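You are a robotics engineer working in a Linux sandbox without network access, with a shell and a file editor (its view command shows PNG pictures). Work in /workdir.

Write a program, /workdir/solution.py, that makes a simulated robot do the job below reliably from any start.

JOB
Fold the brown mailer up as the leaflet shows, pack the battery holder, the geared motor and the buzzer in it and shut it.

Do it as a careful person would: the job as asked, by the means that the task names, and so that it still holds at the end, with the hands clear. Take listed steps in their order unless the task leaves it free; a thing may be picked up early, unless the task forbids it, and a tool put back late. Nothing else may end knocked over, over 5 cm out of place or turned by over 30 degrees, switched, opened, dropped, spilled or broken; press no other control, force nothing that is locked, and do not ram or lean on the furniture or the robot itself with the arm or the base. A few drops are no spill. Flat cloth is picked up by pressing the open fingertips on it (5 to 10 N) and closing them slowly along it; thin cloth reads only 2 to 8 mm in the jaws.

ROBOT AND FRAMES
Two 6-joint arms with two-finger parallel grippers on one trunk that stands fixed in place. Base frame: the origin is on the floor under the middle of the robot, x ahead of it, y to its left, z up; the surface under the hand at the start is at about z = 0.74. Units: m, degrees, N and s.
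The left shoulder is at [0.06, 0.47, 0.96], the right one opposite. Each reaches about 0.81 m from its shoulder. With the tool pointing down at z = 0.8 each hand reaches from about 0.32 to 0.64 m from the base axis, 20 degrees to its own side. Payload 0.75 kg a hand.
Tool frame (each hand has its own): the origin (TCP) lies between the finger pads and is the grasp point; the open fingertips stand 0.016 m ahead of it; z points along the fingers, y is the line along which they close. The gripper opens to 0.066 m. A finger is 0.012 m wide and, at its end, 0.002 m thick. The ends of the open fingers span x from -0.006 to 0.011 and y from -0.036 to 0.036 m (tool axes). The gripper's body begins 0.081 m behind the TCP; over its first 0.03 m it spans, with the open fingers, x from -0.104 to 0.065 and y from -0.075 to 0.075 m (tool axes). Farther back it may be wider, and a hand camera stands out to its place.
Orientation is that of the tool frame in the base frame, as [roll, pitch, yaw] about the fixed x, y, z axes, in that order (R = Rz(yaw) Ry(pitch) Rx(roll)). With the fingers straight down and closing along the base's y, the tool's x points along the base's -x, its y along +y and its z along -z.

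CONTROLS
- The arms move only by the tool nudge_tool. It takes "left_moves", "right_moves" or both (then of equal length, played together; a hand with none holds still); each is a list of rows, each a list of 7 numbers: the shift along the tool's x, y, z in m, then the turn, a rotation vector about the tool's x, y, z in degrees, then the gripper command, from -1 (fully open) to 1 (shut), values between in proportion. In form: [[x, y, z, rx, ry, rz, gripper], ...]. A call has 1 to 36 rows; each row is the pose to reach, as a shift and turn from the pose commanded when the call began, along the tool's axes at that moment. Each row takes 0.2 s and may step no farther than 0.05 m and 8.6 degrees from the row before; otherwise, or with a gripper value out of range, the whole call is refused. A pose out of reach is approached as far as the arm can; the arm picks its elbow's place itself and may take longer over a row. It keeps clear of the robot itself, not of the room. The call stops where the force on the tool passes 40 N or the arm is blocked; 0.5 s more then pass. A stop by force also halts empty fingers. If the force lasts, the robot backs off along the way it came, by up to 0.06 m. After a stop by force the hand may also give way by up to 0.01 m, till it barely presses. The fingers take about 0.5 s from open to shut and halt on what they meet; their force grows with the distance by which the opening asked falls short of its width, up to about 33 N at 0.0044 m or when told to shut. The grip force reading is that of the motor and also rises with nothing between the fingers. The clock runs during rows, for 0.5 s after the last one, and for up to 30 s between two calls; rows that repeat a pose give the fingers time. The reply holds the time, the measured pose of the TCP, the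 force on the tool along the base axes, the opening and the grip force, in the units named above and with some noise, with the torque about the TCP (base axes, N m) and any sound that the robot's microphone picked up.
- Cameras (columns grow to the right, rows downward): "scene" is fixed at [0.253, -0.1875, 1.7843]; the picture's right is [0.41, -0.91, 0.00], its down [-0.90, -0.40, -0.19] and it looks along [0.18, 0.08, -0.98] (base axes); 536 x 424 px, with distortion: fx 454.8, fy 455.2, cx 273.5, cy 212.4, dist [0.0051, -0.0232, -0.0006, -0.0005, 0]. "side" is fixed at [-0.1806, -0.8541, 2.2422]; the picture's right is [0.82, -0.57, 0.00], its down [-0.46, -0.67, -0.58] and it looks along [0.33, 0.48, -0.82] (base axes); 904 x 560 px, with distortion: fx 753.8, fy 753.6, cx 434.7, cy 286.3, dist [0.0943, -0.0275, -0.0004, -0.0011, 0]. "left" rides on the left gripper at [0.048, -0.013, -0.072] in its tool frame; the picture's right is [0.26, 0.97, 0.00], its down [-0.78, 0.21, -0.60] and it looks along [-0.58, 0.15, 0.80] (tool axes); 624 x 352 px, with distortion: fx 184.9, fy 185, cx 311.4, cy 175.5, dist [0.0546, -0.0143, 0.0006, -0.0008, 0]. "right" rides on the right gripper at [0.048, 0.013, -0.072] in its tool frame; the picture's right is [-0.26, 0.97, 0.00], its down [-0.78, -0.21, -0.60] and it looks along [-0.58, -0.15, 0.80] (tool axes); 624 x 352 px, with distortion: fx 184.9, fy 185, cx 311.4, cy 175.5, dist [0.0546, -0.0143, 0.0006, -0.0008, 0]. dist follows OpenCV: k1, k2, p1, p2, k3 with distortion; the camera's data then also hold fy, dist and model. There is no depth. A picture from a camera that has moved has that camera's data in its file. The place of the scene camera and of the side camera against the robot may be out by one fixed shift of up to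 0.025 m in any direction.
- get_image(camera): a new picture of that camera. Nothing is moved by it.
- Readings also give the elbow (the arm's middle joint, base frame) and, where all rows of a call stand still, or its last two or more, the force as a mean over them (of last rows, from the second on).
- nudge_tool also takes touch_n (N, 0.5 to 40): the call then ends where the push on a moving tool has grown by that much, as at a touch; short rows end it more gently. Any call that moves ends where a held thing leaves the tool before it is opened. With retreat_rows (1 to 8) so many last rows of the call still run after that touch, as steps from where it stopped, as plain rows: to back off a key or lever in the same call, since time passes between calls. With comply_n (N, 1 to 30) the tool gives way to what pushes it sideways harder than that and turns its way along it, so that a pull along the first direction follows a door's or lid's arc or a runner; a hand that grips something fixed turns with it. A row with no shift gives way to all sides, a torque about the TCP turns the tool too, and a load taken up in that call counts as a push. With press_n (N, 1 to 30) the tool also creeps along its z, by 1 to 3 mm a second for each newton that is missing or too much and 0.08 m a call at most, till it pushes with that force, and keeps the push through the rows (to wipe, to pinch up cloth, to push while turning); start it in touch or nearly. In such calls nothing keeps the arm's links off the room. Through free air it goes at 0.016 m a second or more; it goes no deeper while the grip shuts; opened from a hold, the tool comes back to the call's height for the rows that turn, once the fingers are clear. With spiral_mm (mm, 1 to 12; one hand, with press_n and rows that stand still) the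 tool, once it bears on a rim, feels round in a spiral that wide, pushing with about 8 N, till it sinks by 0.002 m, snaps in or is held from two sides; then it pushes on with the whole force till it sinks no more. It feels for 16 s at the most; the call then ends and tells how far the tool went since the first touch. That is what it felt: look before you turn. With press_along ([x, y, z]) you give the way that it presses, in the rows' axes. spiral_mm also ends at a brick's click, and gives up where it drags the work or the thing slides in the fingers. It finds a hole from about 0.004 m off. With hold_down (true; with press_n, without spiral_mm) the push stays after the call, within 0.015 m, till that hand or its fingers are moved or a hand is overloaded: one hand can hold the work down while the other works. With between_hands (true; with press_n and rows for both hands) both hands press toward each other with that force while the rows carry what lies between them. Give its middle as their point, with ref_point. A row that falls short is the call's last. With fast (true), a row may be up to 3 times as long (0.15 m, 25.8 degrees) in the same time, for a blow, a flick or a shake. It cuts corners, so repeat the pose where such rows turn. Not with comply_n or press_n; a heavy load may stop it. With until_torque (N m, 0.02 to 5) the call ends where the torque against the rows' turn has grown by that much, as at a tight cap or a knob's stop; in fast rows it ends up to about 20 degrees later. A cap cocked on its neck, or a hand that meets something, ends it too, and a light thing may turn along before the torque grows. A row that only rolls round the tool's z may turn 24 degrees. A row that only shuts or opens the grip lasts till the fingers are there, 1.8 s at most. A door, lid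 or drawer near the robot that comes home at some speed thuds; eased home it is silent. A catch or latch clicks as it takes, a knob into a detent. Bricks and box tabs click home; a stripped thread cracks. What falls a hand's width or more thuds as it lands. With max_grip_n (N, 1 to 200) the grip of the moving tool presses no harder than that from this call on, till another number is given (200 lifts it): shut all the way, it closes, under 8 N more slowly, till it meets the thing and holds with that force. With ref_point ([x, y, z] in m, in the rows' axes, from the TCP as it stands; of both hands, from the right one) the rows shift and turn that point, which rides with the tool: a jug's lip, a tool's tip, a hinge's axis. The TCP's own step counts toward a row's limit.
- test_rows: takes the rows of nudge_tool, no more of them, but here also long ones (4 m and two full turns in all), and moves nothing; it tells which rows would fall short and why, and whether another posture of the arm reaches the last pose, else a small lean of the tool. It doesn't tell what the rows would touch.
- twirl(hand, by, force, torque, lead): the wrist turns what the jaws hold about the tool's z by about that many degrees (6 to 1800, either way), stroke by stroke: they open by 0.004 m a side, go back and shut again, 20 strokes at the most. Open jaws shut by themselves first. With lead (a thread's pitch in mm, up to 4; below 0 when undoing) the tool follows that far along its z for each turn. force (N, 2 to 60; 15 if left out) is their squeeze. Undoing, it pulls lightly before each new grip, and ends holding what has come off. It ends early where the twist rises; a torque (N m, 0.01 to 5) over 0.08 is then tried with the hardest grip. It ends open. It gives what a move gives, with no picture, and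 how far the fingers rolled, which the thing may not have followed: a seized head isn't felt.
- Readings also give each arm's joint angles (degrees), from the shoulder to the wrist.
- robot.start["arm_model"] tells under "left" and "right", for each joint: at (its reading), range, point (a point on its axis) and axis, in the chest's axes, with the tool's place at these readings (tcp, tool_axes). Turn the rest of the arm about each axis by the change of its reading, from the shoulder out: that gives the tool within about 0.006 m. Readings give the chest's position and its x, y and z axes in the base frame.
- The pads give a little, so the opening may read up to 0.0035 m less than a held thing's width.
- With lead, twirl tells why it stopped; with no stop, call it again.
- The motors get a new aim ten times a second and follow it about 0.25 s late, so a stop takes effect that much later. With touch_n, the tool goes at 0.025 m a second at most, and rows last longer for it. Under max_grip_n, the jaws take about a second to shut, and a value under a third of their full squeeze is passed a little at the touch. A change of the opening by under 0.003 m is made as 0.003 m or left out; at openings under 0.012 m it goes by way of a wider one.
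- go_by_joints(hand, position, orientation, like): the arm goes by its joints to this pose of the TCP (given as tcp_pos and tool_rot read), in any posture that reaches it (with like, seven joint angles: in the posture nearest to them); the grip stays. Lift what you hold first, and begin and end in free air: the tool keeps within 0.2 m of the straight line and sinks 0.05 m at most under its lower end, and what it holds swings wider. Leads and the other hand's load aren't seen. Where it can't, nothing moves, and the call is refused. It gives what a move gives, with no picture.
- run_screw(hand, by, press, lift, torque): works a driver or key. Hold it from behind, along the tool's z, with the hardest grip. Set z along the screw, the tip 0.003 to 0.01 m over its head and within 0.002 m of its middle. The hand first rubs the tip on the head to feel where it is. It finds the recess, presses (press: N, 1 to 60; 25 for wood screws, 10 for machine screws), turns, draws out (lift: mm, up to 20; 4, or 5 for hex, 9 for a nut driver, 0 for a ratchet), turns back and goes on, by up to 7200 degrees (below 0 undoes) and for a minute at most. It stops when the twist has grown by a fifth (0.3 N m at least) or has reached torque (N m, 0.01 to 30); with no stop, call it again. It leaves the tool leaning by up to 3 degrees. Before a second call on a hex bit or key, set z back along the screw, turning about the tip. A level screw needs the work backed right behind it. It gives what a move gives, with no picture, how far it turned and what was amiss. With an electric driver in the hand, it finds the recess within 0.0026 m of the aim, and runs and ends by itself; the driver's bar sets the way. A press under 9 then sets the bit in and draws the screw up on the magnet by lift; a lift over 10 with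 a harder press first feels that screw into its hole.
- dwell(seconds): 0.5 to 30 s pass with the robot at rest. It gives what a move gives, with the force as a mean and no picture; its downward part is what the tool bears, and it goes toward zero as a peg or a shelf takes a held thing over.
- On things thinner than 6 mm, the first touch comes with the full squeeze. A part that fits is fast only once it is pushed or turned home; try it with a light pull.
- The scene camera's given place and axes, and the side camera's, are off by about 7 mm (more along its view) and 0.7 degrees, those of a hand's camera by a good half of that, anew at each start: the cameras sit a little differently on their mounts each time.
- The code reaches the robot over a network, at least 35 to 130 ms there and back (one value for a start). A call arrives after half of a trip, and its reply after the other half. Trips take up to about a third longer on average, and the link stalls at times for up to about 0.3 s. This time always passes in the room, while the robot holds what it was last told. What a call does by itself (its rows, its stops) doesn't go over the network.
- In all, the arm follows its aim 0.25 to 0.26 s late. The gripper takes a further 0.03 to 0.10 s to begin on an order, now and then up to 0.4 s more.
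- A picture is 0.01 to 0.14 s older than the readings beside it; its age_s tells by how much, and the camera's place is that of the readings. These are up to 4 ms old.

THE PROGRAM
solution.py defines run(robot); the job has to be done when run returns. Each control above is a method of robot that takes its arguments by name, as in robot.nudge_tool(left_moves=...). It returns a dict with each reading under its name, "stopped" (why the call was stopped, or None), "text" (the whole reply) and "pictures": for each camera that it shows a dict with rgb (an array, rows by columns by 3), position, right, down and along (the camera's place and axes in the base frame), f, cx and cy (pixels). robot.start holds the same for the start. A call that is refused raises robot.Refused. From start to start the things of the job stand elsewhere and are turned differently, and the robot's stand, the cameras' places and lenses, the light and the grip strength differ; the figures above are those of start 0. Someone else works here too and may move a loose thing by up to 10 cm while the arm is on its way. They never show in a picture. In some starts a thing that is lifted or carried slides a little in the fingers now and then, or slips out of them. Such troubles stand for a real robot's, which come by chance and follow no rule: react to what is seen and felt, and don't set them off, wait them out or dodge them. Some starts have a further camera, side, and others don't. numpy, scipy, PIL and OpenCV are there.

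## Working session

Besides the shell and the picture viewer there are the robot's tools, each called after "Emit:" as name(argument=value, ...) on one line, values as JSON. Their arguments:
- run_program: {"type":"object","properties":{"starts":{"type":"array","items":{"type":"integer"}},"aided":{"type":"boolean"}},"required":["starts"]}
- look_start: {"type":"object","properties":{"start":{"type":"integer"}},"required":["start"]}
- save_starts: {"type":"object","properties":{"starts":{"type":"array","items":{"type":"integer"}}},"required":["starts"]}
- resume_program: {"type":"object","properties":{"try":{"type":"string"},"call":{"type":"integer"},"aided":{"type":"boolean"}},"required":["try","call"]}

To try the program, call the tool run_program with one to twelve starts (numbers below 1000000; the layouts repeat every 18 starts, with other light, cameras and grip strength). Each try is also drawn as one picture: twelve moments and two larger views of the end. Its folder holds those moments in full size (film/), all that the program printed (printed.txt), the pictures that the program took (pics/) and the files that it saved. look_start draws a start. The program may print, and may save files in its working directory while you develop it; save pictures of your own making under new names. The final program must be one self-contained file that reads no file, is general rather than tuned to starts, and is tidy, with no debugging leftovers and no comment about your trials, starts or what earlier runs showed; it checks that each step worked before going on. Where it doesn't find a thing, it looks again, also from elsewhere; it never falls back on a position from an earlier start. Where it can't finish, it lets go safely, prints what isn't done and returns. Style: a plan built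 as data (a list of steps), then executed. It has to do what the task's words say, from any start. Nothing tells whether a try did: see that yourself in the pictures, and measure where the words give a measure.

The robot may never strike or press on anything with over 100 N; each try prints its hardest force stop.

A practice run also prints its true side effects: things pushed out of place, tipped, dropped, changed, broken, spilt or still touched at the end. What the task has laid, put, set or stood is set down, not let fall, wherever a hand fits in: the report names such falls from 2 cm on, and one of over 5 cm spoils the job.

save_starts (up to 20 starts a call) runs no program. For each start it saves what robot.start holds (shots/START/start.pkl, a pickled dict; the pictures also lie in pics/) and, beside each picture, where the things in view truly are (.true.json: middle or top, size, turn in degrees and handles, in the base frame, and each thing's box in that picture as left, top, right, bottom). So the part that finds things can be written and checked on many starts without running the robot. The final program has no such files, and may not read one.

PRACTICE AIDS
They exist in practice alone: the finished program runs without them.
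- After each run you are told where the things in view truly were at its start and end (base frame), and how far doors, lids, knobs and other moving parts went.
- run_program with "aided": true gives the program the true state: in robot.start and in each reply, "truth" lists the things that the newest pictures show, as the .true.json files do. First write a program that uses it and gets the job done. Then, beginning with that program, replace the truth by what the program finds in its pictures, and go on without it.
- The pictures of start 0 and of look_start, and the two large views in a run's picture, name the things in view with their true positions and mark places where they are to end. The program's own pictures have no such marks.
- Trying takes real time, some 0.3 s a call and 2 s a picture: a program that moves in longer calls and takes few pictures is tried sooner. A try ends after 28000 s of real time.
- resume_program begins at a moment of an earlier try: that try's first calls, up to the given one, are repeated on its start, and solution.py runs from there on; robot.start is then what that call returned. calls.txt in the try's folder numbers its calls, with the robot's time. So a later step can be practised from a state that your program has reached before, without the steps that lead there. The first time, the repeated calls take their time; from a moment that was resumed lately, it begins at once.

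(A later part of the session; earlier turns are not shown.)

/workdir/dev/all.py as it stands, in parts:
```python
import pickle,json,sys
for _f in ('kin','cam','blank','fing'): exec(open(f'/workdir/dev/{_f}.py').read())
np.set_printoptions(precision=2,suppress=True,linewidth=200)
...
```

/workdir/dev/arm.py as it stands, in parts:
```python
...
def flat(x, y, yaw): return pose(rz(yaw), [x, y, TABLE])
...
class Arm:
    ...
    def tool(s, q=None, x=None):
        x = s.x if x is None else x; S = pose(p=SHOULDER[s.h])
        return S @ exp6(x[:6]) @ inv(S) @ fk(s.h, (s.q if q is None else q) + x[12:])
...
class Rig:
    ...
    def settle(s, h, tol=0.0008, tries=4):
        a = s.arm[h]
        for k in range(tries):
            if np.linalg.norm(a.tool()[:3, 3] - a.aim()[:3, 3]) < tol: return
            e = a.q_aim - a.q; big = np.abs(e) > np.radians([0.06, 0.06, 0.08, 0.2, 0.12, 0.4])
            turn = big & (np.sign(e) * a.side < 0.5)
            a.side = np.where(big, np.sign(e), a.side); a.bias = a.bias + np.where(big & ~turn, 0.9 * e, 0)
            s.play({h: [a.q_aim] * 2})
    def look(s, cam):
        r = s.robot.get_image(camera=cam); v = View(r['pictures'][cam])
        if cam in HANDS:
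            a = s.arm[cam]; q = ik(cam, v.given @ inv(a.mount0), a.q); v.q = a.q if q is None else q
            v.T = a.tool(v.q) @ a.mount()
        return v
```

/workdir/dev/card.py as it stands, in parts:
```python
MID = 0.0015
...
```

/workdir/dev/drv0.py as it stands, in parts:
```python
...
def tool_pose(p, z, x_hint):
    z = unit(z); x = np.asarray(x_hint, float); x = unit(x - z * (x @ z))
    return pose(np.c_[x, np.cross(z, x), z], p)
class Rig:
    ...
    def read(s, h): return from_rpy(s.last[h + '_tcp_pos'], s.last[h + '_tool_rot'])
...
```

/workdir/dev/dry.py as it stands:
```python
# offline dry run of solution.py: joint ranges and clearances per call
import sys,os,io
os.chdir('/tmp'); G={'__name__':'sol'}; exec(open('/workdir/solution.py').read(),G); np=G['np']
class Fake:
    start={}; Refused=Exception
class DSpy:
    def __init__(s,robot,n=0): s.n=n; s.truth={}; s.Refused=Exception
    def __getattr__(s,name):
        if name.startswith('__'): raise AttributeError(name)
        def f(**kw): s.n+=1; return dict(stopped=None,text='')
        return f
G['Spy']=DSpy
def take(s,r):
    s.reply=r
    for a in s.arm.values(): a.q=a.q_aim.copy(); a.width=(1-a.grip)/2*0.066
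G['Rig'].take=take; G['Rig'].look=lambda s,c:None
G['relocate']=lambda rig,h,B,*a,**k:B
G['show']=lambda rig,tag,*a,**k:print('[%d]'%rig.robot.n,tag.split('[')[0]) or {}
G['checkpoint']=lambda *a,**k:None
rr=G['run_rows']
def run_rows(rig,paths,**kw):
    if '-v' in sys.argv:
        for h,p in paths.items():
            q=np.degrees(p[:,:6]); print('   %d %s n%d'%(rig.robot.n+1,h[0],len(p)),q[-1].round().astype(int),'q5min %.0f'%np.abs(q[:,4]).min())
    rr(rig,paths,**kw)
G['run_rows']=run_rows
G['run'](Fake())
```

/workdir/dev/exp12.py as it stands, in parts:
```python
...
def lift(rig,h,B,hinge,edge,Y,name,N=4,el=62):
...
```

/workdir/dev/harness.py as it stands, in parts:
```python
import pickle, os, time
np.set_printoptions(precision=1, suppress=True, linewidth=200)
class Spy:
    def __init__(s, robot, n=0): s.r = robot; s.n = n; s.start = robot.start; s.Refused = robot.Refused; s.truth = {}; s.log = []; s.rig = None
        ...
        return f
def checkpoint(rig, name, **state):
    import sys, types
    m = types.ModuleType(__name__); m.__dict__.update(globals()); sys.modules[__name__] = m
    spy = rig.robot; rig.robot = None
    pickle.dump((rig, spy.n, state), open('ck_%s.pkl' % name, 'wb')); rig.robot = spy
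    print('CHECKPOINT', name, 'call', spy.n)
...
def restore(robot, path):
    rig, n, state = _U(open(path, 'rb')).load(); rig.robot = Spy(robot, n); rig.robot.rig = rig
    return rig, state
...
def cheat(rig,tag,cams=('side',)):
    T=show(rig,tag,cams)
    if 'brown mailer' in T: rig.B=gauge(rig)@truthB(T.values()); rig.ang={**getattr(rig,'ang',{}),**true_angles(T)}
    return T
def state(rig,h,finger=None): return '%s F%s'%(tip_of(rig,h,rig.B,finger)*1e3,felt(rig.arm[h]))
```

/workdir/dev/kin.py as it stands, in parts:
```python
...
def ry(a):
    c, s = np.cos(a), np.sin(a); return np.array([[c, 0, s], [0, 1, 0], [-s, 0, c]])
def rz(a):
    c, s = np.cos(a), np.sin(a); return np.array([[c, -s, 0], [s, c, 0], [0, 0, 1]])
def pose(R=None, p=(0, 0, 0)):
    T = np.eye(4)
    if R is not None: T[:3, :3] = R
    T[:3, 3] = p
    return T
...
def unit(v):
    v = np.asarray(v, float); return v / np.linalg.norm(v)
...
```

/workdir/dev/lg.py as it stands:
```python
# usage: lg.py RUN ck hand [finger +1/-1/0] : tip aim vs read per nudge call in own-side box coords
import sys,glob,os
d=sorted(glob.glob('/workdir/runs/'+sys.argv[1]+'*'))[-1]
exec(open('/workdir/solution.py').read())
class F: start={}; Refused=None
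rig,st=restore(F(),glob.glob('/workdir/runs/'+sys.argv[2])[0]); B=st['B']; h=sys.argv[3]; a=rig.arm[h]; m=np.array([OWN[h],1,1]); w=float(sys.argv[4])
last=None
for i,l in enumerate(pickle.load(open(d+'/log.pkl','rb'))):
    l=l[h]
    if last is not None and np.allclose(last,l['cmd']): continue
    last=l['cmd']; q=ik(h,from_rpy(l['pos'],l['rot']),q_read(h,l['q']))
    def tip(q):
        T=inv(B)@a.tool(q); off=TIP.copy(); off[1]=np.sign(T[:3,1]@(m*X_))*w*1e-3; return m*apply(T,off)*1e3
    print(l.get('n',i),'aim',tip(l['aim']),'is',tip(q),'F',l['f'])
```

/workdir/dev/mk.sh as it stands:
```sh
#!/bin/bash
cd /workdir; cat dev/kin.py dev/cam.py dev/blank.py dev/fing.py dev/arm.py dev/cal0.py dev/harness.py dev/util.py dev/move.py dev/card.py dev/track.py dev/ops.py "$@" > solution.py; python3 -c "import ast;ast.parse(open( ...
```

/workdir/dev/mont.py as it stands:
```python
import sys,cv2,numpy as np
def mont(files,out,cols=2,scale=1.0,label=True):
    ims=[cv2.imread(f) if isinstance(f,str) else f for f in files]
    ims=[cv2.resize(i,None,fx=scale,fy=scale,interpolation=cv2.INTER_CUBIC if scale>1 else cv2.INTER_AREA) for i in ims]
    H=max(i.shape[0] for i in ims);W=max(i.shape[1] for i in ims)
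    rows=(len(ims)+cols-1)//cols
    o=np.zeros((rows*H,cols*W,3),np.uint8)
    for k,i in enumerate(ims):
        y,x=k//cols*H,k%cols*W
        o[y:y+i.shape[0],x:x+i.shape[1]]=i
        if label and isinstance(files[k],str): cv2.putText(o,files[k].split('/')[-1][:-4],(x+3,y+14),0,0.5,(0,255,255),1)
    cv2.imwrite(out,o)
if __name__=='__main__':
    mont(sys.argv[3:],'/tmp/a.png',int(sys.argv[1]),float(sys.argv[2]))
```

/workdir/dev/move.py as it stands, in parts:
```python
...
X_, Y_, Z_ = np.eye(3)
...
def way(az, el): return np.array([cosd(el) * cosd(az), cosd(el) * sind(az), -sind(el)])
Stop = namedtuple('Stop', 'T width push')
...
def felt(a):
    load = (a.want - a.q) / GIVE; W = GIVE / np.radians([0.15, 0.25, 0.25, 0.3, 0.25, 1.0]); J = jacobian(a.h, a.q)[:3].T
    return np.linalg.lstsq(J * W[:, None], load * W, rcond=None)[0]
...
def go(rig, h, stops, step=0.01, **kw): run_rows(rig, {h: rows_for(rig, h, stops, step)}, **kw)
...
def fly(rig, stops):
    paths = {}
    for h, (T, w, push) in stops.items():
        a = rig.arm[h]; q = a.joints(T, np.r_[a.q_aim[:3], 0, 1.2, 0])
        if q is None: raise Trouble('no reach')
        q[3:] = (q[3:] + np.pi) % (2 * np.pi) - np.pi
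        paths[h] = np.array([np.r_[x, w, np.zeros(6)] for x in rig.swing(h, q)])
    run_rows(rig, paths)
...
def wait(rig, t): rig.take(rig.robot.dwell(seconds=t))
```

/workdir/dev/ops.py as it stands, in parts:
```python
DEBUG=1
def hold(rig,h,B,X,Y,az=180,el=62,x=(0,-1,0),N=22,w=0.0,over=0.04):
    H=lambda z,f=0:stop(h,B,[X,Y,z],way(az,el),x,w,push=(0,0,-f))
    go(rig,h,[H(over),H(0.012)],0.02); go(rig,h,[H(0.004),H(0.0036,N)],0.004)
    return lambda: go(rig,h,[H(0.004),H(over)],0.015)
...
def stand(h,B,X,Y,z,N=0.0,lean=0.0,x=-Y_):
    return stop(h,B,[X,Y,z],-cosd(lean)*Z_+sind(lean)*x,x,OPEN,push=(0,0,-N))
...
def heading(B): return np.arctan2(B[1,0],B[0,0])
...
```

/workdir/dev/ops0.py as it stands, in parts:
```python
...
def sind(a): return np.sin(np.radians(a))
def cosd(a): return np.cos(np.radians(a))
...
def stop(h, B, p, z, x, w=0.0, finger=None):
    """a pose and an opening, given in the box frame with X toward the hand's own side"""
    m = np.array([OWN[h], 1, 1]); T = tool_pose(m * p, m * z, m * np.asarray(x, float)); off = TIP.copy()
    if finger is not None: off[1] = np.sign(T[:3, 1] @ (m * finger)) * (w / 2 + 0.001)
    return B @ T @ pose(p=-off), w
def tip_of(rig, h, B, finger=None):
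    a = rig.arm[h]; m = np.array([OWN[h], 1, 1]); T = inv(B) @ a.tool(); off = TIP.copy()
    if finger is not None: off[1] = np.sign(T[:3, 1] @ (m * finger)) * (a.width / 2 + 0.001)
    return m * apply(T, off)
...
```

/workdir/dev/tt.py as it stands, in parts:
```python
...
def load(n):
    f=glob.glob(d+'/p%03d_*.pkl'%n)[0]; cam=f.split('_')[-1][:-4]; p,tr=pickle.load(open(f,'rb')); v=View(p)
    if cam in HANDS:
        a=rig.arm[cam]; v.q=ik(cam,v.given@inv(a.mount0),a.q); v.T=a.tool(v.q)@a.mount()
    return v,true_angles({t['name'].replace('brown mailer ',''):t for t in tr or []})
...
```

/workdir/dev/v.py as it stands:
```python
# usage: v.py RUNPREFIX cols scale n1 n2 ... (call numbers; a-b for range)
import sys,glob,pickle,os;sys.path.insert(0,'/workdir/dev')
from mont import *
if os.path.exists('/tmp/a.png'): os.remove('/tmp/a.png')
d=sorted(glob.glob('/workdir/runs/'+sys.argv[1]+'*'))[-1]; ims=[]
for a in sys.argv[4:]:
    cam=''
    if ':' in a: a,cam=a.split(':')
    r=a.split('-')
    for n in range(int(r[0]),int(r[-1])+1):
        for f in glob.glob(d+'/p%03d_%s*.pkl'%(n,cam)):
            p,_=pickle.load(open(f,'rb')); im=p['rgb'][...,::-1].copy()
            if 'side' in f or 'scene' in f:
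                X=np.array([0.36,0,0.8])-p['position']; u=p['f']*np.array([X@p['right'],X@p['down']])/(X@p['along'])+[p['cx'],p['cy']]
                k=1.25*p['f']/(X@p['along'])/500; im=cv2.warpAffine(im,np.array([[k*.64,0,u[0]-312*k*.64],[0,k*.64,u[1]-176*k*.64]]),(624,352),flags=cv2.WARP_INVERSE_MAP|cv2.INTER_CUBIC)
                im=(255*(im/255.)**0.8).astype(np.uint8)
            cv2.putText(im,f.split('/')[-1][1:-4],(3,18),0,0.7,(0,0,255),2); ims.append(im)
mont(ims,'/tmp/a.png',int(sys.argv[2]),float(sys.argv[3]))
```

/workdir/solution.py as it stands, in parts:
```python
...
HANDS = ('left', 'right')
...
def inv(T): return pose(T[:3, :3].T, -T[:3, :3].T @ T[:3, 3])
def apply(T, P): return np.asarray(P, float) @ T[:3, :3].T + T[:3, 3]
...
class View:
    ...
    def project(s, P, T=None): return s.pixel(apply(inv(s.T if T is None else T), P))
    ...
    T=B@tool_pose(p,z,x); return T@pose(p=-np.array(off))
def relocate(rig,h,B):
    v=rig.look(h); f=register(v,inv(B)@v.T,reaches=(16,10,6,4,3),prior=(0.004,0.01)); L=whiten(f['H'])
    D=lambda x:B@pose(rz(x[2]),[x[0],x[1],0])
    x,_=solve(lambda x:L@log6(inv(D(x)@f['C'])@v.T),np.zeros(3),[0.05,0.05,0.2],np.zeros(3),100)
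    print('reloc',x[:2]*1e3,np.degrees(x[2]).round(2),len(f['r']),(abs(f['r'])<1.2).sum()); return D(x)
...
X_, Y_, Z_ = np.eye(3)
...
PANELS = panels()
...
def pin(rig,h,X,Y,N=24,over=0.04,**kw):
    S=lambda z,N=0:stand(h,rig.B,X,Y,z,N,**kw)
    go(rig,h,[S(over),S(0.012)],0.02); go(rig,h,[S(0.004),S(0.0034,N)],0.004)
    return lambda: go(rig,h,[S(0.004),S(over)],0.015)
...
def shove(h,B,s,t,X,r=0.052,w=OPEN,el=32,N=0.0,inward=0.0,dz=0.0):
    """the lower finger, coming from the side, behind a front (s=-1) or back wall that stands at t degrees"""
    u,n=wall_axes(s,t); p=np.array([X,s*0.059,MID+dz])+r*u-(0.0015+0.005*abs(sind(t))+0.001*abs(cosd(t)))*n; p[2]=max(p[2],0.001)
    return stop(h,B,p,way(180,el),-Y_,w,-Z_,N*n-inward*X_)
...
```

Emit:
resume_program(try="024_start14", call=98, aided=true)

```text
start 14: the program crashed; ended at 226 s after 50 calls; force stops 1, the hardest at 42 N; side effects: homework box is still touched; homework box front is still touched; homework box left front ear is still touched; picture: runs/025_start14/film.png
truly, at the start (base frame, m): brown mailer middle [0.309, -0.025, 0.741], turned -104.0 degrees; battery holder middle [0.396, 0.338, 0.749], turned 33.0 degrees; brown mailer inside top [0.313, -0.026, 0.743], turned -104.0 degrees; geared motor middle [0.352, -0.459, 0.749], turned 122.0 degrees; buzzer middle [0.489, -0.262, 0.748], turned 80.0 degrees; brown mailer left outer wall middle [0.341, 0.104, 0.741], turned to -0.0 degrees (shut 90.0, open 0.0); brown mailer left back ear middle [0.428, 0.071, 0.741], turned to 0.0 degrees (shut 90.0, open 0.0); brown mailer left wall top middle [0.35, 0.14, 0.741], turned to 0.0 degrees (shut 90.0, open 0.0); brown mailer left front ear middle [0.25,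 0.115, 0.741], turned to -0.0 degrees (shut 90.0, open 0.0); brown mailer right back ear middle [0.368, -0.165, 0.741], turned to 0.0 degrees (shut 90.0, open 0.0); brown mailer back wall middle [0.399, -0.047, 0.741], turned to -0.0 degrees (shut 90.0, open 0.0); brown mailer left inner wall middle [0.359, 0.176, 0.741], turned to 0.0 degrees (shut 90.0, open 0.0); brown mailer right lid wing middle [0.461, -0.179, 0.741], turned to 0.0 degrees (shut 90.0, open 0.0); brown mailer right inner wall middle [0.259, -0.225, 0.741], turned to 0.0 degrees (shut 90.0, open 0.0); brown mailer front wall middle [0.219, -0.002, 0.741], turned to 0.0 degrees (shut 90.0, open 0.0); brown mailer right wall top middle [0.268, -0.189, 0.741], turned to 0.0 degrees (shut 90.0, open 0.0)
truly, at the end (base frame, m): brown mailer middle [0.405, -0.06, 0.741], turned -92.0 degrees; battery holder middle [0.421, 0.413, 0.749], turned 35.0 degrees; brown mailer inside top [0.409, -0.06, 0.743], turned -92.0 degrees; geared motor middle [0.352, -0.459, 0.749], turned 122.0 degrees; buzzer middle [0.489, -0.262, 0.748], turned 80.0 degrees; brown mailer left front ear middle [0.362, 0.06, 0.773], turned to 23.0 degrees (shut 90.0, open 0.0); brown mailer back wall middle [0.495, -0.063, 0.755], turned to 23.8 degrees (shut 90.0, open 0.0); brown mailer front wall middle [0.348, -0.059, 0.775], turned to 94.5 degrees (shut 90.0, open 0.0); brown mailer left outer wall middle [0.408, 0.072, 0.741], turned to 0.0 degrees (shut 90.0, open 0.0); brown mailer left wall top middle [0.41, 0.11, 0.742], turned to 0.9 degrees (shut 90.0, open 0.0); brown mailer left back ear middle [0.497, 0.058, 0.755], turned to 0.0 degrees (shut 90.0, open 0.0); brown mailer left inner wall middle [0.411, 0.146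, 0.742], turned to -0.0 degrees (shut 90.0, open 0.0); brown mailer right outer wall middle [0.401, -0.193, 0.742], turned to 0.1 degrees (shut 90.0, open 0.0); brown mailer right back ear middle [0.49, -0.184, 0.755], turned to 0.0 degrees (shut 90.0, open 0.0); brown mailer right front ear middle [0.345, -0.18, 0.774], turned to 0.0 degrees (shut 90.0, open 0.0); brown mailer lid middle [0.578, -0.065, 0.792], turned to -0.5 degrees (shut 90.0, open 0.0)
truly, parts that move: brown mailer left outer wall turns from 90 (shut) to 0 (open) degrees: -0 at the start, -0 to 0.1 on the way, 0 at the end; brown mailer left back ear turns from 90 (shut) to 0 (open) degrees: 0 at the start, 0 to 0 on the way, 0 at the end; brown mailer left wall top turns from 90 (shut) to 0 (open) degrees: 0 at the start, 0 to 0.9 on the way, 0.9 at the end; brown mailer left front ear turns from 90 (shut) to 0 (open) degrees: -0 at the start, -0 to 32.8 on the way, 23 at the end; brown mailer right back ear turns from 90 (shut) to 0 (open) degrees: 0 at the start, 0 to 0 on the way, 0 at the end; brown mailer back wall turns from 90 (shut) to 0 (open) degrees: -0 at the start, -0 to 67.5 on the way, 23.8 at the end; brown mailer left inner wall turns from 90 (shut) to 0 (open) degrees: 0 at the start, 0 to 0 on the way, -0 at the end; brown mailer right lid wing turns from 90 (shut) to 0 (open) degrees: 0 at the start, 0 to 0 on the way, 0 at the end
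[101] start: M[0.329, -0.003, 0.742] -93.0 t0 Bk=26.8
[106] dragged: M[0.374, -0.04, 0.742] -90.0 t0 Bk=23.5 lid=-0.5
[119] peeled: M[0.374, -0.041, 0.742] -90.0 t0 Bk=23.5 LFE=7.7
CHECKPOINT ear call 119
[122] pinned [ 2.3 -7.3  3.8] F[  1.8   3.5 -26.6]: M[0.374, -0.041, 0.741] -90.0 t0 Bk=23.5 LFE=7.7
[131] 20 [  95.7 -111.2    8.1] F[-2.   4.7 18.7]: M[0.374, -0.041, 0.741] -90.0 t0 Bk=23.5 F=11.6 LFE=29.4
[133] 50 [  97.7 -103.7   28.5] F[ 1.6  4.2 17.8]: M[0.374, -0.041, 0.741] -90.0 t0 Bk=23.5 F=35.2 LFE=32.8
[135] 80 [ 96.3 -81.4  43.4] F[ 3.4  2.6 14.9]: M[0.374, -0.041, 0.741] -90.0 t0 Bk=23.5 F=68.9 LFE=29.7
[138] free: M[0.374, -0.041, 0.742] -90.0 t0 Bk=23.5 F=32.1 LFE=14.7 lid=-0.5
CHECKPOINT f1 call 138
[143] 60 [ 87.7 -91.5  42.4] F[3.2 1.5 7.9]: M[0.382, -0.049, 0.741] -86.0 t0 Bk=23.5 F=53.7 LFE=30.0 lid=-0.5
[145] 90 [ 88.3 -66.2  50.3] F[4.4 0.2 7. ]: M[0.382, -0.049, 0.741] -86.0 t0 Bk=23.5 F=85.5 LFE=29.2 lid=-0.5
[147] 120 [ 83.2 -50.3  46.7] F[ 9.7 -2.7  1.4]: M[0.388, -0.05, 0.741] -88.0 t0 Bk=23.6 F=95.3 LFE=24.7 LWT=0.5 lid=-0.5
Traceback (most recent call last):
  File "solution.py", line 664, in run
    go(rig,h,[W(t-15,N=4),W(t,N=5)],0.008); show(rig,'%d '%t+state(rig,h,-Z_),('side',))
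    ~~^^^^^^^^^^^^^^^^^^^^^^^^^^^^^^^^^^^^
  File "solution.py", line 458, in go
    def go(rig, h, stops, step=0.01, **kw): run_rows(rig, {h: rows_for(rig, h, stops, step)}, **kw)
                                            ~~~~~~~~^^^^^^^^^^^^^^^^^^^^^^^^^^^^^^^^^^^^^^^^^^^^^^^
  File "solution.py", line 457, in run_rows
    if rig.reply['stopped']: raise Trouble(rig.reply['stopped'])
                             ^^^^^^^^^^^^^^^^^^^^^^^^^^^^^^^^^^^
<run_path>.Trouble: stopped in row 4 (left hand): the force on the tool passed its limit at 42 N (the readings are from after the stop); the commanded pose is now the measured one
```

```bash
cd /workdir; sed -i "s/B=st\['B'\]/B=st.get('B',getattr(rig,'B',None))/" dev/lg.py; python3 dev/lg.py 025 '025*/ck_f1.pkl' right 0; python3 dev/v.py 025 2 0.8 135 143 145 147
```

```text
99 aim [ -8.9 -65.2   3.6] is [ -7.1 -66.4   4.3] F [-1.4, -0.9, 22.1]
100 aim [ -8.1 -65.3  50. ] is [ -8.8 -64.8  51.7] F [1.7, 3.2, -4.6]
102 aim [-38. -45.  12.] is [-38.6 -44.8  13.8] F [1.6, 1.0, 3.5]
103 aim [-38.  -45.    3.4] is [-38.  -45.4   3.6] F [-0.6, 0.3, 12.2]
104 aim [18.4 19.1  3.4] is [15.4 13.2  3.4] F [3.1, 6.6, 3.4]
105 aim [18.4 19.1 40. ] is [18.8 20.4 38.9] F [3.7, 4.9, -5.8]
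107 aim [ 14. -88.  12.] is [ 13.7 -88.3  12.1] F [1.5, 0.8, 2.3]
108 aim [ 14.  -88.    3.6] is [ 14.5 -89.5   3.3] F [0.9, 1.4, 15.2]
118 aim [ 14. -88.  40.] is [ 14.  -87.7  38.3] F [0.4, 1.0, -5.6]
120 aim [-0. -8. 12.] is [ 2.8 -7.6 11.8] F [-3.6, -5.0, 2.8]
121 aim [-0.  -8.   3.4] is [ 2.3 -7.3  3.8] F [-5.9, -7.8, 23.4]
137 aim [-0. -8. 40.] is [-0.5 -6.6 40.3] F [1.1, 0.5, -5.2]
139 aim [-10.  21.  12.] is [-8.1 23.2 14.1] F [-1.0, -2.4, 2.9]
140 aim [-10.   21.    3.4] is [-7.9 22.9  3.7] F [-6.1, -6.8, 22.1]
```

View /tmp/a.png

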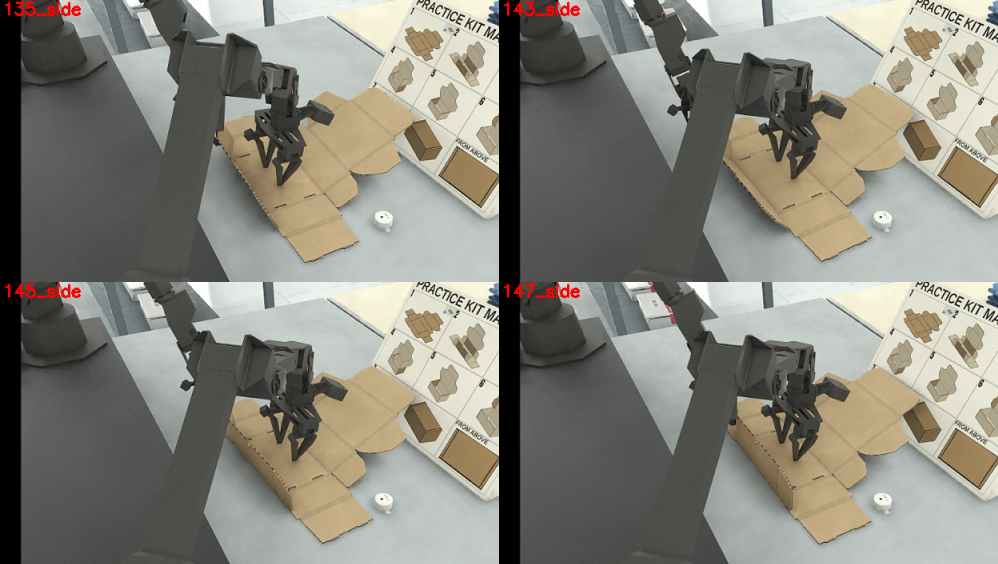

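```bash
cd /workdir; cat > dev/exp18.py <<'E'
def run(robot):
    rig,st=restore(robot,'/workdir/runs/010_start14/ck_std.pkl'); B=st['B']; out=[]
    l,r=rig.arm['left'],rig.arm['right']
    P=np.array([0.36,-0.12,0.80])
    d=unit([0,-1,-0.32]); R=tool_pose([0,0,0],d,[0,0,1])[:3,:3]@ry(np.radians(22))
    Tl=pose(R,P+[0,0,0.08]-d*0.2-R@l.mount0[:3,3])
    fly(rig,{'right':Stop(tool_pose(P,[0,0,-1],[-1,0,0]),0.0,np.zeros(6)),'left':Stop(Tl,OPEN,np.zeros(6))})
    for yaw,w in ((0,0),(-90,0),(-90,OPEN),(90,0)):
        go(rig,'right',[Stop(tool_pose(P,[0,0,-1],rz(np.radians(y))@[-1,0,0]),w,np.zeros(6)) for y in (0,yaw)]*1,0.03); wait(rig,0.5)
        v=rig.look('left')
        if v: out.append((v.rgb,v.T,v.f,v.c,v.dist,r.tool(),r.width))
    pickle.dump(out,open('hand.pkl','wb'))
E
dev/mk.sh dev/exp18.py; python3 dev/dry.py -v
```

```text
   48 r n7 [50 34 92 -2 51 47] q5min 29
   48 l n18 [ -44   42  107 -130   71  -24] q5min 29
   49 r n2 [50 34 92 -2 51 47] q5min 51
   51 r n19 [ 50  34  92  -2  51 137] q5min 51
   53 r n36 [ 50  34  92  -2  51 137] q5min 51
   55 r n36 [ 50  34  92  -2  51 -43] q5min 51
   [54] TIGHT hands/deck/table [-6.7 96.4 43.4] q5 51
```

```bash
cd /workdir; sed -i 's/d\*0.2-/d*0.235-/' dev/exp18.py; dev/mk.sh dev/exp18.py; python3 dev/dry.py
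```

```text
(no output)
```

Emit:
resume_program(try="010_start14", call=47, aided=true)

```text
start 14: the program ran to its end; ended at 126 s after 13 calls; force stops 0; side effects: none; picture: runs/026_start14/film.png
truly, at the start (base frame, m): brown mailer middle [0.309, -0.025, 0.741], turned -104.0 degrees; battery holder middle [0.396, 0.338, 0.749], turned 33.0 degrees; brown mailer inside top [0.313, -0.026, 0.743], turned -104.0 degrees; geared motor middle [0.352, -0.459, 0.749], turned 122.0 degrees; buzzer middle [0.489, -0.262, 0.748], turned 80.0 degrees; brown mailer left outer wall middle [0.341, 0.104, 0.741], turned to -0.0 degrees (shut 90.0, open 0.0); brown mailer left back ear middle [0.428, 0.071, 0.741], turned to 0.0 degrees (shut 90.0, open 0.0); brown mailer left wall top middle [0.35, 0.14, 0.741], turned to 0.0 degrees (shut 90.0, open 0.0); brown mailer left front ear middle [0.25, 0.115, 0.741], turned to -0.0 degrees (shut 90.0, open 0.0); brown mailer right back ear middle [0.368, -0.165, 0.741], turned to 0.0 degrees (shut 90.0, open 0.0); brown mailer back wall middle [0.399, -0.047, 0.741], turned to -0.0 degrees (shut 90.0, open 0.0); brown mailer left inner wall middle [0.359, 0.176, 0.741], turned to 0.0 degrees (shut 90.0, open 0.0); brown mailer right lid wing middle [0.461, -0.179, 0.741], turned to 0.0 degrees (shut 90.0, open 0.0); brown mailer right inner wall middle [0.259, -0.225, 0.741], turned to 0.0 degrees (shut 90.0, open 0.0); brown mailer front wall middle [0.219, -0.002, 0.741], turned to 0.0 degrees (shut 90.0, open 0.0); brown mailer right wall top middle [0.268, -0.189, 0.741], turned to 0.0 degrees (shut 90.0, open 0.0)
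truly, at the end (base frame, m): brown mailer middle [0.329, -0.002, 0.742], turned -93.0 degrees; battery holder middle [0.421, 0.413, 0.749], turned 35.0 degrees; brown mailer inside top [0.333, -0.002, 0.743], turned -93.0 degrees; geared motor middle [0.352, -0.459, 0.749], turned 122.0 degrees; buzzer middle [0.489, -0.262, 0.748], turned 80.0 degrees; brown mailer right back ear middle [0.414, -0.128, 0.742], turned to 0.0 degrees (shut 90.0, open 0.0); brown mailer right outer wall middle [0.321, -0.134, 0.741], turned to -0.0 degrees (shut 90.0, open 0.0); brown mailer right wall top middle [0.319, -0.171, 0.742], turned to 0.1 degrees (shut 90.0, open 0.0); brown mailer right inner wall middle [0.317, -0.208, 0.742], turned to 0.0 degrees (shut 90.0, open 0.0); brown mailer back wall middle [0.422, -0.007, 0.742], turned to -0.0 degrees (shut 90.0, open 0.0); brown mailer right front ear middle [0.231, -0.118, 0.742], turned to 0.0 degrees (shut 90.0, open 0.0); brown mailer right lid wing middle [0.507, -0.124, 0.742], turned to 0.0 degrees (shut 90.0, open 0.0); brown mailer front wall middle [0.236, 0.004, 0.742], turned to 0.0 degrees (shut 90.0, open 0.0); brown mailer lid middle [0.513, -0.012, 0.742], turned to 0.0 degrees (shut 90.0, open 0.0); brown mailer left outer wall middle [0.337, 0.131, 0.742], turned to 0.0 degrees (shut 90.0, open 0.0); brown mailer left back ear middle [0.427, 0.114, 0.742], turned to 0.0 degrees (shut 90.0, open 0.0)
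truly, parts that move: brown mailer left outer wall turns from 90 (shut) to 0 (open) degrees: -0 at the start, -0 to -0 on the way, 0 at the end; brown mailer left back ear turns from 90 (shut) to 0 (open) degrees: 0 at the start, 0 to 0 on the way, 0 at the end; brown mailer left wall top turns from 90 (shut) to 0 (open) degrees: 0 at the start, 0 to 0 on the way, 0 at the end; brown mailer left front ear turns from 90 (shut) to 0 (open) degrees: -0 at the start, -0 to -0 on the way, 0 at the end; brown mailer right back ear turns from 90 (shut) to 0 (open) degrees: 0 at the start, 0 to 0 on the way, 0 at the end; brown mailer back wall turns from 90 (shut) to 0 (open) degrees: -0 at the start, -0 to -0 on the way, -0 at the end; brown mailer left inner wall turns from 90 (shut) to 0 (open) degrees: 0 at the start, 0 to 0 on the way, -0 at the end; brown mailer right lid wing turns from 90 (shut) to 0 (open) degrees: 0 at the start, 0 to 0 on the way, 0 at the end
```

```bash
cd /workdir; python3 - <<'E'
exec(open('solution.py').read())
ims=[]
for k,(rgb,T,f,c,dist,Tt,w) in enumerate(pickle.load(open('runs/026_start14/hand.pkl','rb'))):
    v=View.__new__(View); v.rgb,v.T,v.f,v.c,v.dist=rgb,T,f,c,dist
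    u=np.arange(-130,130,0.6)*1e-3; z=np.arange(-250,30,0.6)*1e-3; U,Z=np.meshgrid(u,z)
    P=np.stack([U,0*U,Z] if k==0 else [0*U,U,Z],-1); uv=v.project(apply(Tt,P)).astype(np.float32)
    im=cv2.remap(rgb[...,::-1].copy(),uv[...,0],uv[...,1],cv2.INTER_CUBIC); im=(255*(im/255.)**0.6).astype(np.uint8)
    for a in range(-100,101,50): x=int((a+130)/.6); im[::4,x]=(0,0,255); cv2.putText(im,str(a),(x,12),0,.4,(0,0,255))
    for a in range(-200,1,50): y=int((a+250)/.6); im[y,::4]=(0,0,255); cv2.putText(im,str(a),(0,y),0,.4,(0,0,255))
    print(apply(inv(Tt),T[:3,3])*1e3); ims.append(im)
cv2.imwrite('/tmp/a.png',np.hstack(ims[:3]))
E
```

```text
[  -1.8  220.8 -154.1]
[ 218.5    0.9 -155.4]
[ 217.8    1.3 -155.9]
[-218.1   -2.5 -155.5]
```

View /tmp/a.png

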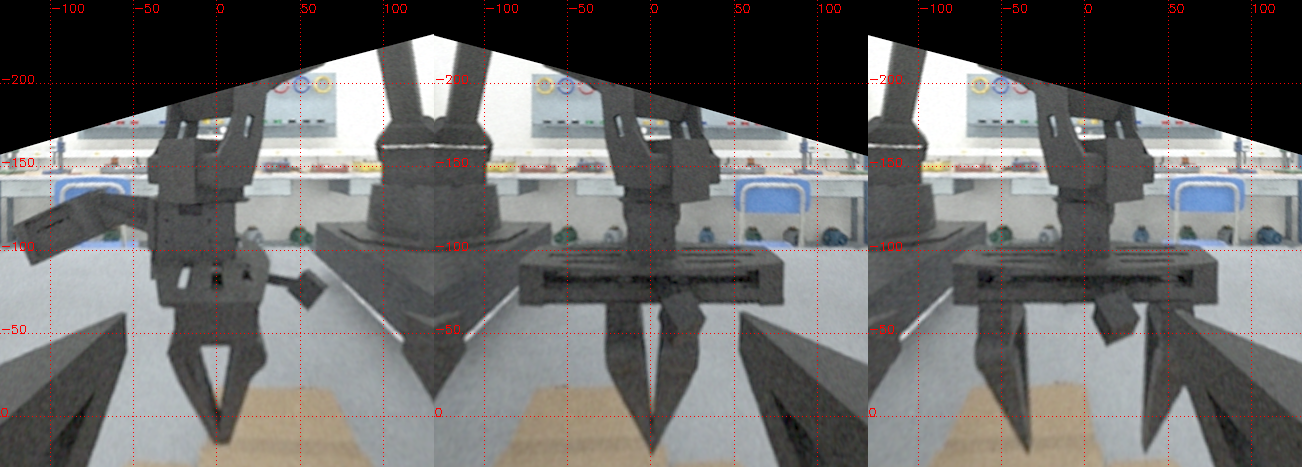

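```bash
cd /workdir
cat > dev/clear.py <<'E'
import numpy as np
from scipy.spatial import ConvexHull
def _box(x,y,z): return np.array([(a,b,c) for a in x for b in y for c in z],float)
def _parts(h,w):
    P={}; w=w*500
    sec=lambda t,x0,x1,y0,y1:_box((x0,x1),(w+y0,w+y1),(15.3-t,))
    for s,n in ((1,'+'),(-1,'-')):
        P['tip'+n]=np.r_[sec(0,-1.4,8.3,0,1.9),sec(6,-3.5,9.5,.6,4.5)]*[1,s,1]
        P['fin'+n]=np.r_[sec(6,-3.5,9.5,.6,4.5),sec(32,-13,15,3,16)]*[1,s,1]
        P['root'+n]=np.r_[sec(32,-13,15,3,16),sec(55,-25,25,5,26),sec(96,-23,23,5,24)]*[1,s,1]
    c=13 if h=='right' else -13
    P['rail']=_box((-22,22),(-75,75),(-81,-104)); P['block']=_box((-38,22),(-32,32),(-104,-215)); P['hump']=np.r_[_box((-38,),(-21,21),(-112,-133)),_box((-108,),(-21,21),(-94,-118))]; P['cam']=_box((44,66),(c-11,c+11),(-66,-89))
    return {k:v*1e-3 for k,v in P.items()}
_C={}
def parts(h,w):
    k=(h,round(w*1e3))
    if k not in _C:
        out={}
        for n,V in _parts(h,k[1]*1e-3).items():
            H=ConvexHull(V); E=np.unique(H.equations.round(6),axis=0); pts=[V]
            for s in H.simplices:
                for a,b in ((0,1),(1,2),(0,2)): pts.append(np.linspace(V[s[a]],V[s[b]],int(np.linalg.norm(V[s[a]]-V[s[b]])/0.006)+2))
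            out[n]=(E,np.unique(np.concatenate(pts).round(4),axis=0))
        _C[k]=out
    return _C[k]
def sdf(E,P): return (P@E[:,:3].T+E[:,3]).max(1)
def cloud(PANELS):
    import cv2
    out={}
    for n,(par,at,ax,O) in PANELS.items():
        e=np.concatenate([np.linspace(a,b,int(np.linalg.norm(a-b)/0.002)+1) for a,b in zip(O,np.roll(O,-1,0))])
        g=np.array([(x,y) for x in np.arange(O[:,0].min(),O[:,0].max(),0.004) for y in np.arange(O[:,1].min(),O[:,1].max(),0.004) if cv2.pointPolygonTest((O*1e3).astype(np.float32),(x*1e3,y*1e3),False)>0]).reshape(-1,2)
        p=np.r_[e,g]; out[n]=np.c_[p,0*p[:,0]+0.0015]
    return out
E
cat > dev/dry.py <<'E'
# offline dry run of solution.py: joint ranges and clearances per call
import sys,os,io
sys.path.insert(0,'/workdir/dev'); from clear import *
os.chdir('/tmp'); G={'__name__':'sol'}; exec(open('/workdir/solution.py').read(),G); np=G['np']; apply,inv,HANDS=G['apply'],G['inv'],G['HANDS']
class Fake:
    start={}; Refused=Exception
class DSpy:
    def __init__(s,robot,n=0): s.n=n; s.truth={}; s.Refused=Exception
    def __getattr__(s,name):
        if name.startswith('__'): raise AttributeError(name)
        def f(**kw): s.n+=1; return dict(stopped=None,text='')
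        return f
G['Spy']=DSpy; G['DRY']=True
def take(s,r):
    s.reply=r
    for a in s.arm.values(): a.q=a.q_aim.copy(); a.width=(1-a.grip)/2*0.066
G['Rig'].take=take; G['Rig'].look=lambda s,c:None
G['relocate']=lambda rig,h,B,*a,**k:B
CL=cloud(G['PANELS']); pend=[]
def flush(rig):
    if not pend: return
    n,paths,now,B0,a0=pend.pop(); N=max(len(p) for p in paths.values()); a1=rig.ang; near={}
    def note(k,d,lim,f):
        if d<lim and d<near.get(k[:2],(9,))[0]: near[k[:2]]=(d,k[2],f)
    for k in sorted(set(np.linspace(0,N-1,min(N,7)).round().astype(int))):
        f=(k+1)/N; F=G['frames']({j:a0.get(j,0)*(1-f)+a1.get(j,0)*f for j in set(a0)|set(a1)}); B=B0 if np.allclose(B0,rig.B) else None; H={}
        for h in HANDS:
            row=now[h] if h not in paths else np.array([np.interp(f*len(paths[h]),np.arange(len(paths[h])+1),c) for c in np.r_[[now[h]],paths[h]].T])
            H[h]=(rig.arm[h].tool(row[:6]),parts(h,row[6]))
        for h,(T,PP) in H.items():
            for pn,(E,pts) in PP.items():
                W=apply(T,pts)
                if not pn.startswith('tip'): note((h[0],'table',pn),W[:,2].min()-0.74,0.0 if pn[:3]=='fin' else 0.004,f)
                note((h[0],'deck',pn),np.maximum(W[:,0]-0.176,np.abs(W[:,2]-0.882)-0.02).min(),0.008,f)
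                if h=='left':
                    Q=apply(inv(H['right'][0]),W)
                    for qn,(E2,_) in H['right'][1].items(): note(('l','HAND',pn+'/'+qn),sdf(E2,Q).min(),0.010,f)
            if B is None or (h not in paths and a0==a1): continue
            for name,C in CL.items():
                Q=apply(inv(T)@B@F[name],C)
                for pn,(E,pts) in PP.items(): note((h[0],name,pn),sdf(E,Q).min()-0.0015,0.003,f)
    q=' '.join('%s%s'%(h[0],np.degrees(p[-1,:6]).round().astype(int).tolist()) for h,p in paths.items()).replace(', ',' ') if '-v' in sys.argv else ''
    q5=min(np.degrees(np.abs(p[:,4]).min()) for p in paths.values()); q3=min(np.degrees(p[:,2].min()) for p in paths.values())
    s=' '.join('%s.%s:%s %.0f@%.1f'%(h,p,G['short'](n) if ' ' in n else n,d*1e3,f) for (h,n),(d,p,f) in near.items() if not (p[:3]=='tip' and d>-0.002 and '-t' not in sys.argv))+(' q5=%.0f'%q5 if q5<20 else '')+(' q3=%.0f'%q3 if q3<40 else '')
    if s or q: print('  ',n,q,s)
def show(rig,tag,*a,**k): flush(rig); print('[%d]'%rig.robot.n,tag.split('[')[0]); return {}
G['show']=show; G['checkpoint']=lambda *a,**k:None; G['gaps']=lambda *a:np.ones(3)
rr=G['run_rows']
def run_rows(rig,paths,**kw):
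    flush(rig); G['last']=rig
    if not hasattr(rig,'ang'): rig.ang={}
    pend.append((rig.robot.n+1,paths,{h:G['now_row'](rig.arm[h]) for h in HANDS},rig.B.copy(),dict(rig.ang))); rr(rig,paths,**kw)
G['run_rows']=run_rows
try: G['run'](Fake())
finally: flush(G['last'])
E
python3 - <<'E'
s=open('/workdir/dev/harness.py').read()
s=s.replace("import pickle, os, time\n","import pickle, os, time\nDRY=False\n")
open('/workdir/dev/harness.py','w').write(s)
E
cat > dev/exp19.py <<'E'
def run(robot):
    rig,st=restore(robot,'/workdir/runs/025_start14/ck_f1.pkl'); h='left'; o='right'
    up=pin(rig,o,-0.01,0.021,lean=8); B=rig.B; t0=rig.ang['front']
    W=lambda t,X=0.085,**k:shove(h,B,-1,t,X,0.055,0.02,np.interp(t,[20,60,120,150],[34,24,24,30]),**k)
    go(rig,h,[W(t0-12,0.16),W(t0-12)],0.015)
    for t in (60,90,120,150):
        go(rig,h,[W(t-15,N=4),W(t,N=5)],0.008); rig.ang['front']=t; rig.ang['left front ear']=30; show(rig,'%d '%t+state(rig,h,-Z_),('side',))
E
dev/mk.sh dev/exp19.py; time python3 dev/dry.py
```

```text
   141  l.root+:LFE -12@1.0 l.tip-:front -2@1.0
   142  l.fin+:front -3@1.0 l.root+:LFE -11@0.2
[142] 60 
   143  l.fin+:front -4@0.2 l.fin+:LFE -4@0.5
[143] 90 
   144  l.fin+:front -3@0.2 l.fin+:LFE -3@0.2
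[144] 120 
   145  l.fin+:front -2@0.2 l.fin+:LFE -2@0.2
[145] 150 
real	0m1.126s
user	0m1.152s
sys	0m0.072s
```

```bash
cd /workdir
cat >> dev/ops.py <<'E'
def work(B): return B@pose(rz(-np.pi/2*np.round(heading(B)/(np.pi/2)+1)))
def ray(t): return np.array([cosd(t),0,sind(t)])
def flap(h,W,X0,r,Y,t,el,s=0.0,N=0.0,F=0.0,w=0.03,up=0.0):
    """the outer finger at the edge of a flap that is hinged at X0 and stands at t degrees, its tip s past the edge"""
    p=np.array([X0,Y,MID+up])+r*ray(t)-s*ray(max(t,el-6))-np.interp(s,[0,0.01],[0.0009,0.0028])*ray(t+90)
    return stop(h,W,p,way(180,el),-Y_,w,X_,F*ray(t+90)-N*ray(t))
def catch(rig,h,W,X0,r,Y,N):
    A=lambda X0,Y,**k:flap(h,W,X0+0.001,r,Y,0,80,**k)
    go(rig,h,[A(X0+0.006,Y,up=0.03),A(X0+0.006,Y,up=0.008)],0.025);go(rig,h,[A(X0+0.005,Y)],0.005); settle(rig,h,0.0007,2)
    go(rig,h,[A(X0,Y),A(X0,Y,N=N/2)],0.003)
    for k in range(2):
        p=tip_of(rig,h,W,X_); go(rig,h,[A(p[0]-r-0.001,p[1],N=N)])
    if DEBUG: print('  anchor',tip_of(rig,h,W,X_)*1e3,felt(rig.arm[h]))
    return p[0]-r,p[1]
def turn(rig,h,goals,Y=0.0,x=-Y_):
    up=pin(rig,h,0,Y,12,x=x)
    go(rig,h,[stand(h,G,0,Y,0.0034,12,x=x) for G in goals],0.008); rig.B=goals[-1]; up()
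E
python3 - <<'E'
s=open('/workdir/dev/harness.py').read()
s=s.replace("tip_of(rig,h,rig.B,finger)*1e3","tip_of(rig,h,work(rig.B),finger)*1e3")
open('/workdir/dev/harness.py','w').write(s)
E
cat > dev/exp20.py <<'E'
def run(robot):
    rig,st=restore(robot,'/workdir/runs/010_start14/ck_std.pkl'); rig.B=st['B']; rig.ang={}
    h='right'; o='left'
    go(rig,o,[stop(o,rig.B,[0.25,0,0.1],way(180,70),-Y_)],0.03)
    turn(rig,h,[flat(0.32,-0.01,np.radians(-80)),flat(0.32,-0.02,np.radians(-45)),flat(0.35,-0.06,0)]); cheat(rig,'turned')
    W=work(rig.B); go(rig,h,[stop(h,W,[0.16,-0.03,0.05],way(180,80),-Y_,0.03)],0.03)
    checkpoint(rig,'R')
    up=hold(rig,o,W,0.007,-0.03,el=60,N=24); cheat(rig,'held'); W=work(rig.B)
    X0,Y=catch(rig,h,W,0.059,0.068,-0.03,13)
    for t,el,s,N,F in ((8,70,0,13,2),(17,56,0,12,4),(32,45,0.004,9,5),(55,42,0.016,4,5),(90,40,0.018,0,6),(120,38,0.018,0,6),(150,38,0.018,0,6)):
        t0=rig.ang.get('front',0) if DRY else t-15
        go(rig,h,[flap(h,W,X0 if t<40 else 0.059,0.068,Y,u,el,s,N,F) for u in ([t-15,t] if t>60 else [t])],0.006); rig.ang['front']=t; show(rig,'%d '%t+state(rig,h,X_),('side',))
    wait(rig,30); go(rig,h,[flap(h,W,0.059,0.068,Y,t,38,0.018) for t in (135,120,105,90,75)],0.012); rig.ang['front']=90; up(); cheat(rig,'free')
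    checkpoint(rig,'F')
E
dev/mk.sh dev/exp20.py; python3 dev/dry.py
```

```text
[52] turned
[55] held
  anchor [128.  -30.    0.6] [ 0.5 13.4  0.1]
[61] 8 
[62] 17 
[63] 32 
[64] 55 
[65] 90 
[66] 120 
   67  l.root-/tip+:HAND 8@1.0
[67] 150 
[70] free
```

Emit:
resume_program(try="010_start14", call=47, aided=true)

```text
start 14: the program ran to its end; ended at 174 s after 35 calls; force stops 0; side effects: none; picture: runs/027_start14/film.png
truly, at the start (base frame, m): brown mailer middle [0.309, -0.025, 0.741], turned -104.0 degrees; battery holder middle [0.396, 0.338, 0.749], turned 33.0 degrees; brown mailer inside top [0.313, -0.026, 0.743], turned -104.0 degrees; geared motor middle [0.352, -0.459, 0.749], turned 122.0 degrees; buzzer middle [0.489, -0.262, 0.748], turned 80.0 degrees; brown mailer left outer wall middle [0.341, 0.104, 0.741], turned to -0.0 degrees (shut 90.0, open 0.0); brown mailer left back ear middle [0.428, 0.071, 0.741], turned to 0.0 degrees (shut 90.0, open 0.0); brown mailer left wall top middle [0.35, 0.14, 0.741], turned to 0.0 degrees (shut 90.0, open 0.0); brown mailer left front ear middle [0.25, 0.115, 0.741], turned to -0.0 degrees (shut 90.0, open 0.0); brown mailer right back ear middle [0.368, -0.165, 0.741], turned to 0.0 degrees (shut 90.0, open 0.0); brown mailer back wall middle [0.399, -0.047, 0.741], turned to -0.0 degrees (shut 90.0, open 0.0); brown mailer left inner wall middle [0.359, 0.176, 0.741], turned to 0.0 degrees (shut 90.0, open 0.0); brown mailer right lid wing middle [0.461, -0.179, 0.741], turned to 0.0 degrees (shut 90.0, open 0.0); brown mailer right inner wall middle [0.259, -0.225, 0.741], turned to 0.0 degrees (shut 90.0, open 0.0); brown mailer front wall middle [0.219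, -0.002, 0.741], turned to 0.0 degrees (shut 90.0, open 0.0); brown mailer right wall top middle [0.268, -0.189, 0.741], turned to 0.0 degrees (shut 90.0, open 0.0)
truly, at the end (base frame, m): brown mailer middle [0.34, -0.019, 0.742], turned -88.0 degrees; battery holder middle [0.421, 0.413, 0.749], turned 35.0 degrees; brown mailer inside top [0.344, -0.019, 0.743], turned -88.0 degrees; geared motor middle [0.352, -0.459, 0.749], turned 122.0 degrees; buzzer middle [0.489, -0.262, 0.748], turned 80.0 degrees; brown mailer front wall middle [0.247, -0.023, 0.742], turned to 0.0 degrees (shut 90.0, open 0.0); brown mailer right outer wall middle [0.345, -0.152, 0.742], turned to 0.0 degrees (shut 90.0, open 0.0); brown mailer right front ear middle [0.253, -0.144, 0.742], turned to 0.0 degrees (shut 90.0, open 0.0); brown mailer right wall top middle [0.347, -0.189, 0.742], turned to 0.2 degrees (shut 90.0, open 0.0); brown mailer left outer wall middle [0.335, 0.113, 0.742], turned to 0.0 degrees (shut 90.0, open 0.0); brown mailer back wall middle [0.433, -0.016, 0.742], turned to -0.0 degrees (shut 90.0, open 0.0); brown mailer left front ear middle [0.244, 0.098, 0.742], turned to 0.0 degrees (shut 90.0, open 0.0); brown mailer right inner wall middle [0.348, -0.226, 0.742], turned to -0.0 degrees (shut 90.0, open 0.0); brown mailer right back ear middle [0.436, -0.137, 0.742], turned to 0.0 degrees (shut 90.0, open 0.0); brown mailer left wall top middle [0.333, 0.15, 0.742], turned to 0.0 degrees (shut 90.0, open 0.0); brown mailer left back ear middle [0.427, 0.106, 0.742], turned to 0.0 degrees (shut 90.0, open 0.0)
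truly, parts that move: brown mailer left outer wall turns from 90 (shut) to 0 (open) degrees: -0 at the start, -0 to -0 on the way, 0 at the end; brown mailer left back ear turns from 90 (shut) to 0 (open) degrees: 0 at the start, 0 to 0 on the way, 0 at the end; brown mailer left wall top turns from 90 (shut) to 0 (open) degrees: 0 at the start, 0 to 0 on the way, 0 at the end; brown mailer left front ear turns from 90 (shut) to 0 (open) degrees: -0 at the start, -0 to -0 on the way, 0 at the end; brown mailer right back ear turns from 90 (shut) to 0 (open) degrees: 0 at the start, 0 to 0 on the way, 0 at the end; brown mailer back wall turns from 90 (shut) to 0 (open) degrees: -0 at the start, -0 to -0 on the way, -0 at the end; brown mailer left inner wall turns from 90 (shut) to 0 (open) degrees: 0 at the start, 0 to 0 on the way, -0 at the end; brown mailer right lid wing turns from 90 (shut) to 0 (open) degrees: 0 at the start, 0 to 0 on the way, 0 at the end
[53] turned: M[0.34, -0.02, 0.742] -88.0 t0 
CHECKPOINT R call 54
[57] held: M[0.34, -0.02, 0.741] -88.0 t0 
  anchor [ 80.4 -41.3   3.9] [-7.  -7.7 11.5]
[66] 8 [ 80.2 -45.9  10.9] F[-5.5 -8.9 17.2]: M[0.34, -0.02, 0.741] -88.0 t0 RWT=0.2
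[68] 17 [ 82.  -48.1  20.2] F[ -6.2 -10.4  19.1]: M[0.34, -0.02, 0.741] -88.0 t0 RWT=0.2
[70] 32 [ 74.9 -46.8  32.7] F[ -6.5 -11.4  17. ]: M[0.34, -0.02, 0.741] -88.0 t0 RWT=0.2
[72] 55 [ 86.6 -43.1  38. ] F[-5.3 -8.4 18.5]: M[0.34, -0.02, 0.741] -88.0 t0 RWT=0.2
[74] 90 [ 56.6 -42.   49.5] F[ -6.8 -11.   13.8]: M[0.34, -0.02, 0.741] -88.0 t0 RWT=0.2
[76] 120 [ 35.1 -42.2  39.9] F[-5.2 -7.7 12.6]: M[0.34, -0.02, 0.741] -88.0 t0 RWT=0.2
   [76] TIGHT hands/deck/table [ 2.8 55.6 49.2] q5 31
[78] 150 [ 17.7 -41.4  20.2] F[ -6.1 -11.3  15.2]: M[0.34, -0.02, 0.741] -88.0 t0 RWT=0.2
   [79] TIGHT hands/deck/table [ 6.1 55.6 54.1] q5 32
[82] free: M[0.34, -0.019, 0.742] -88.0 t0 RWT=0.2
CHECKPOINT F call 82
```

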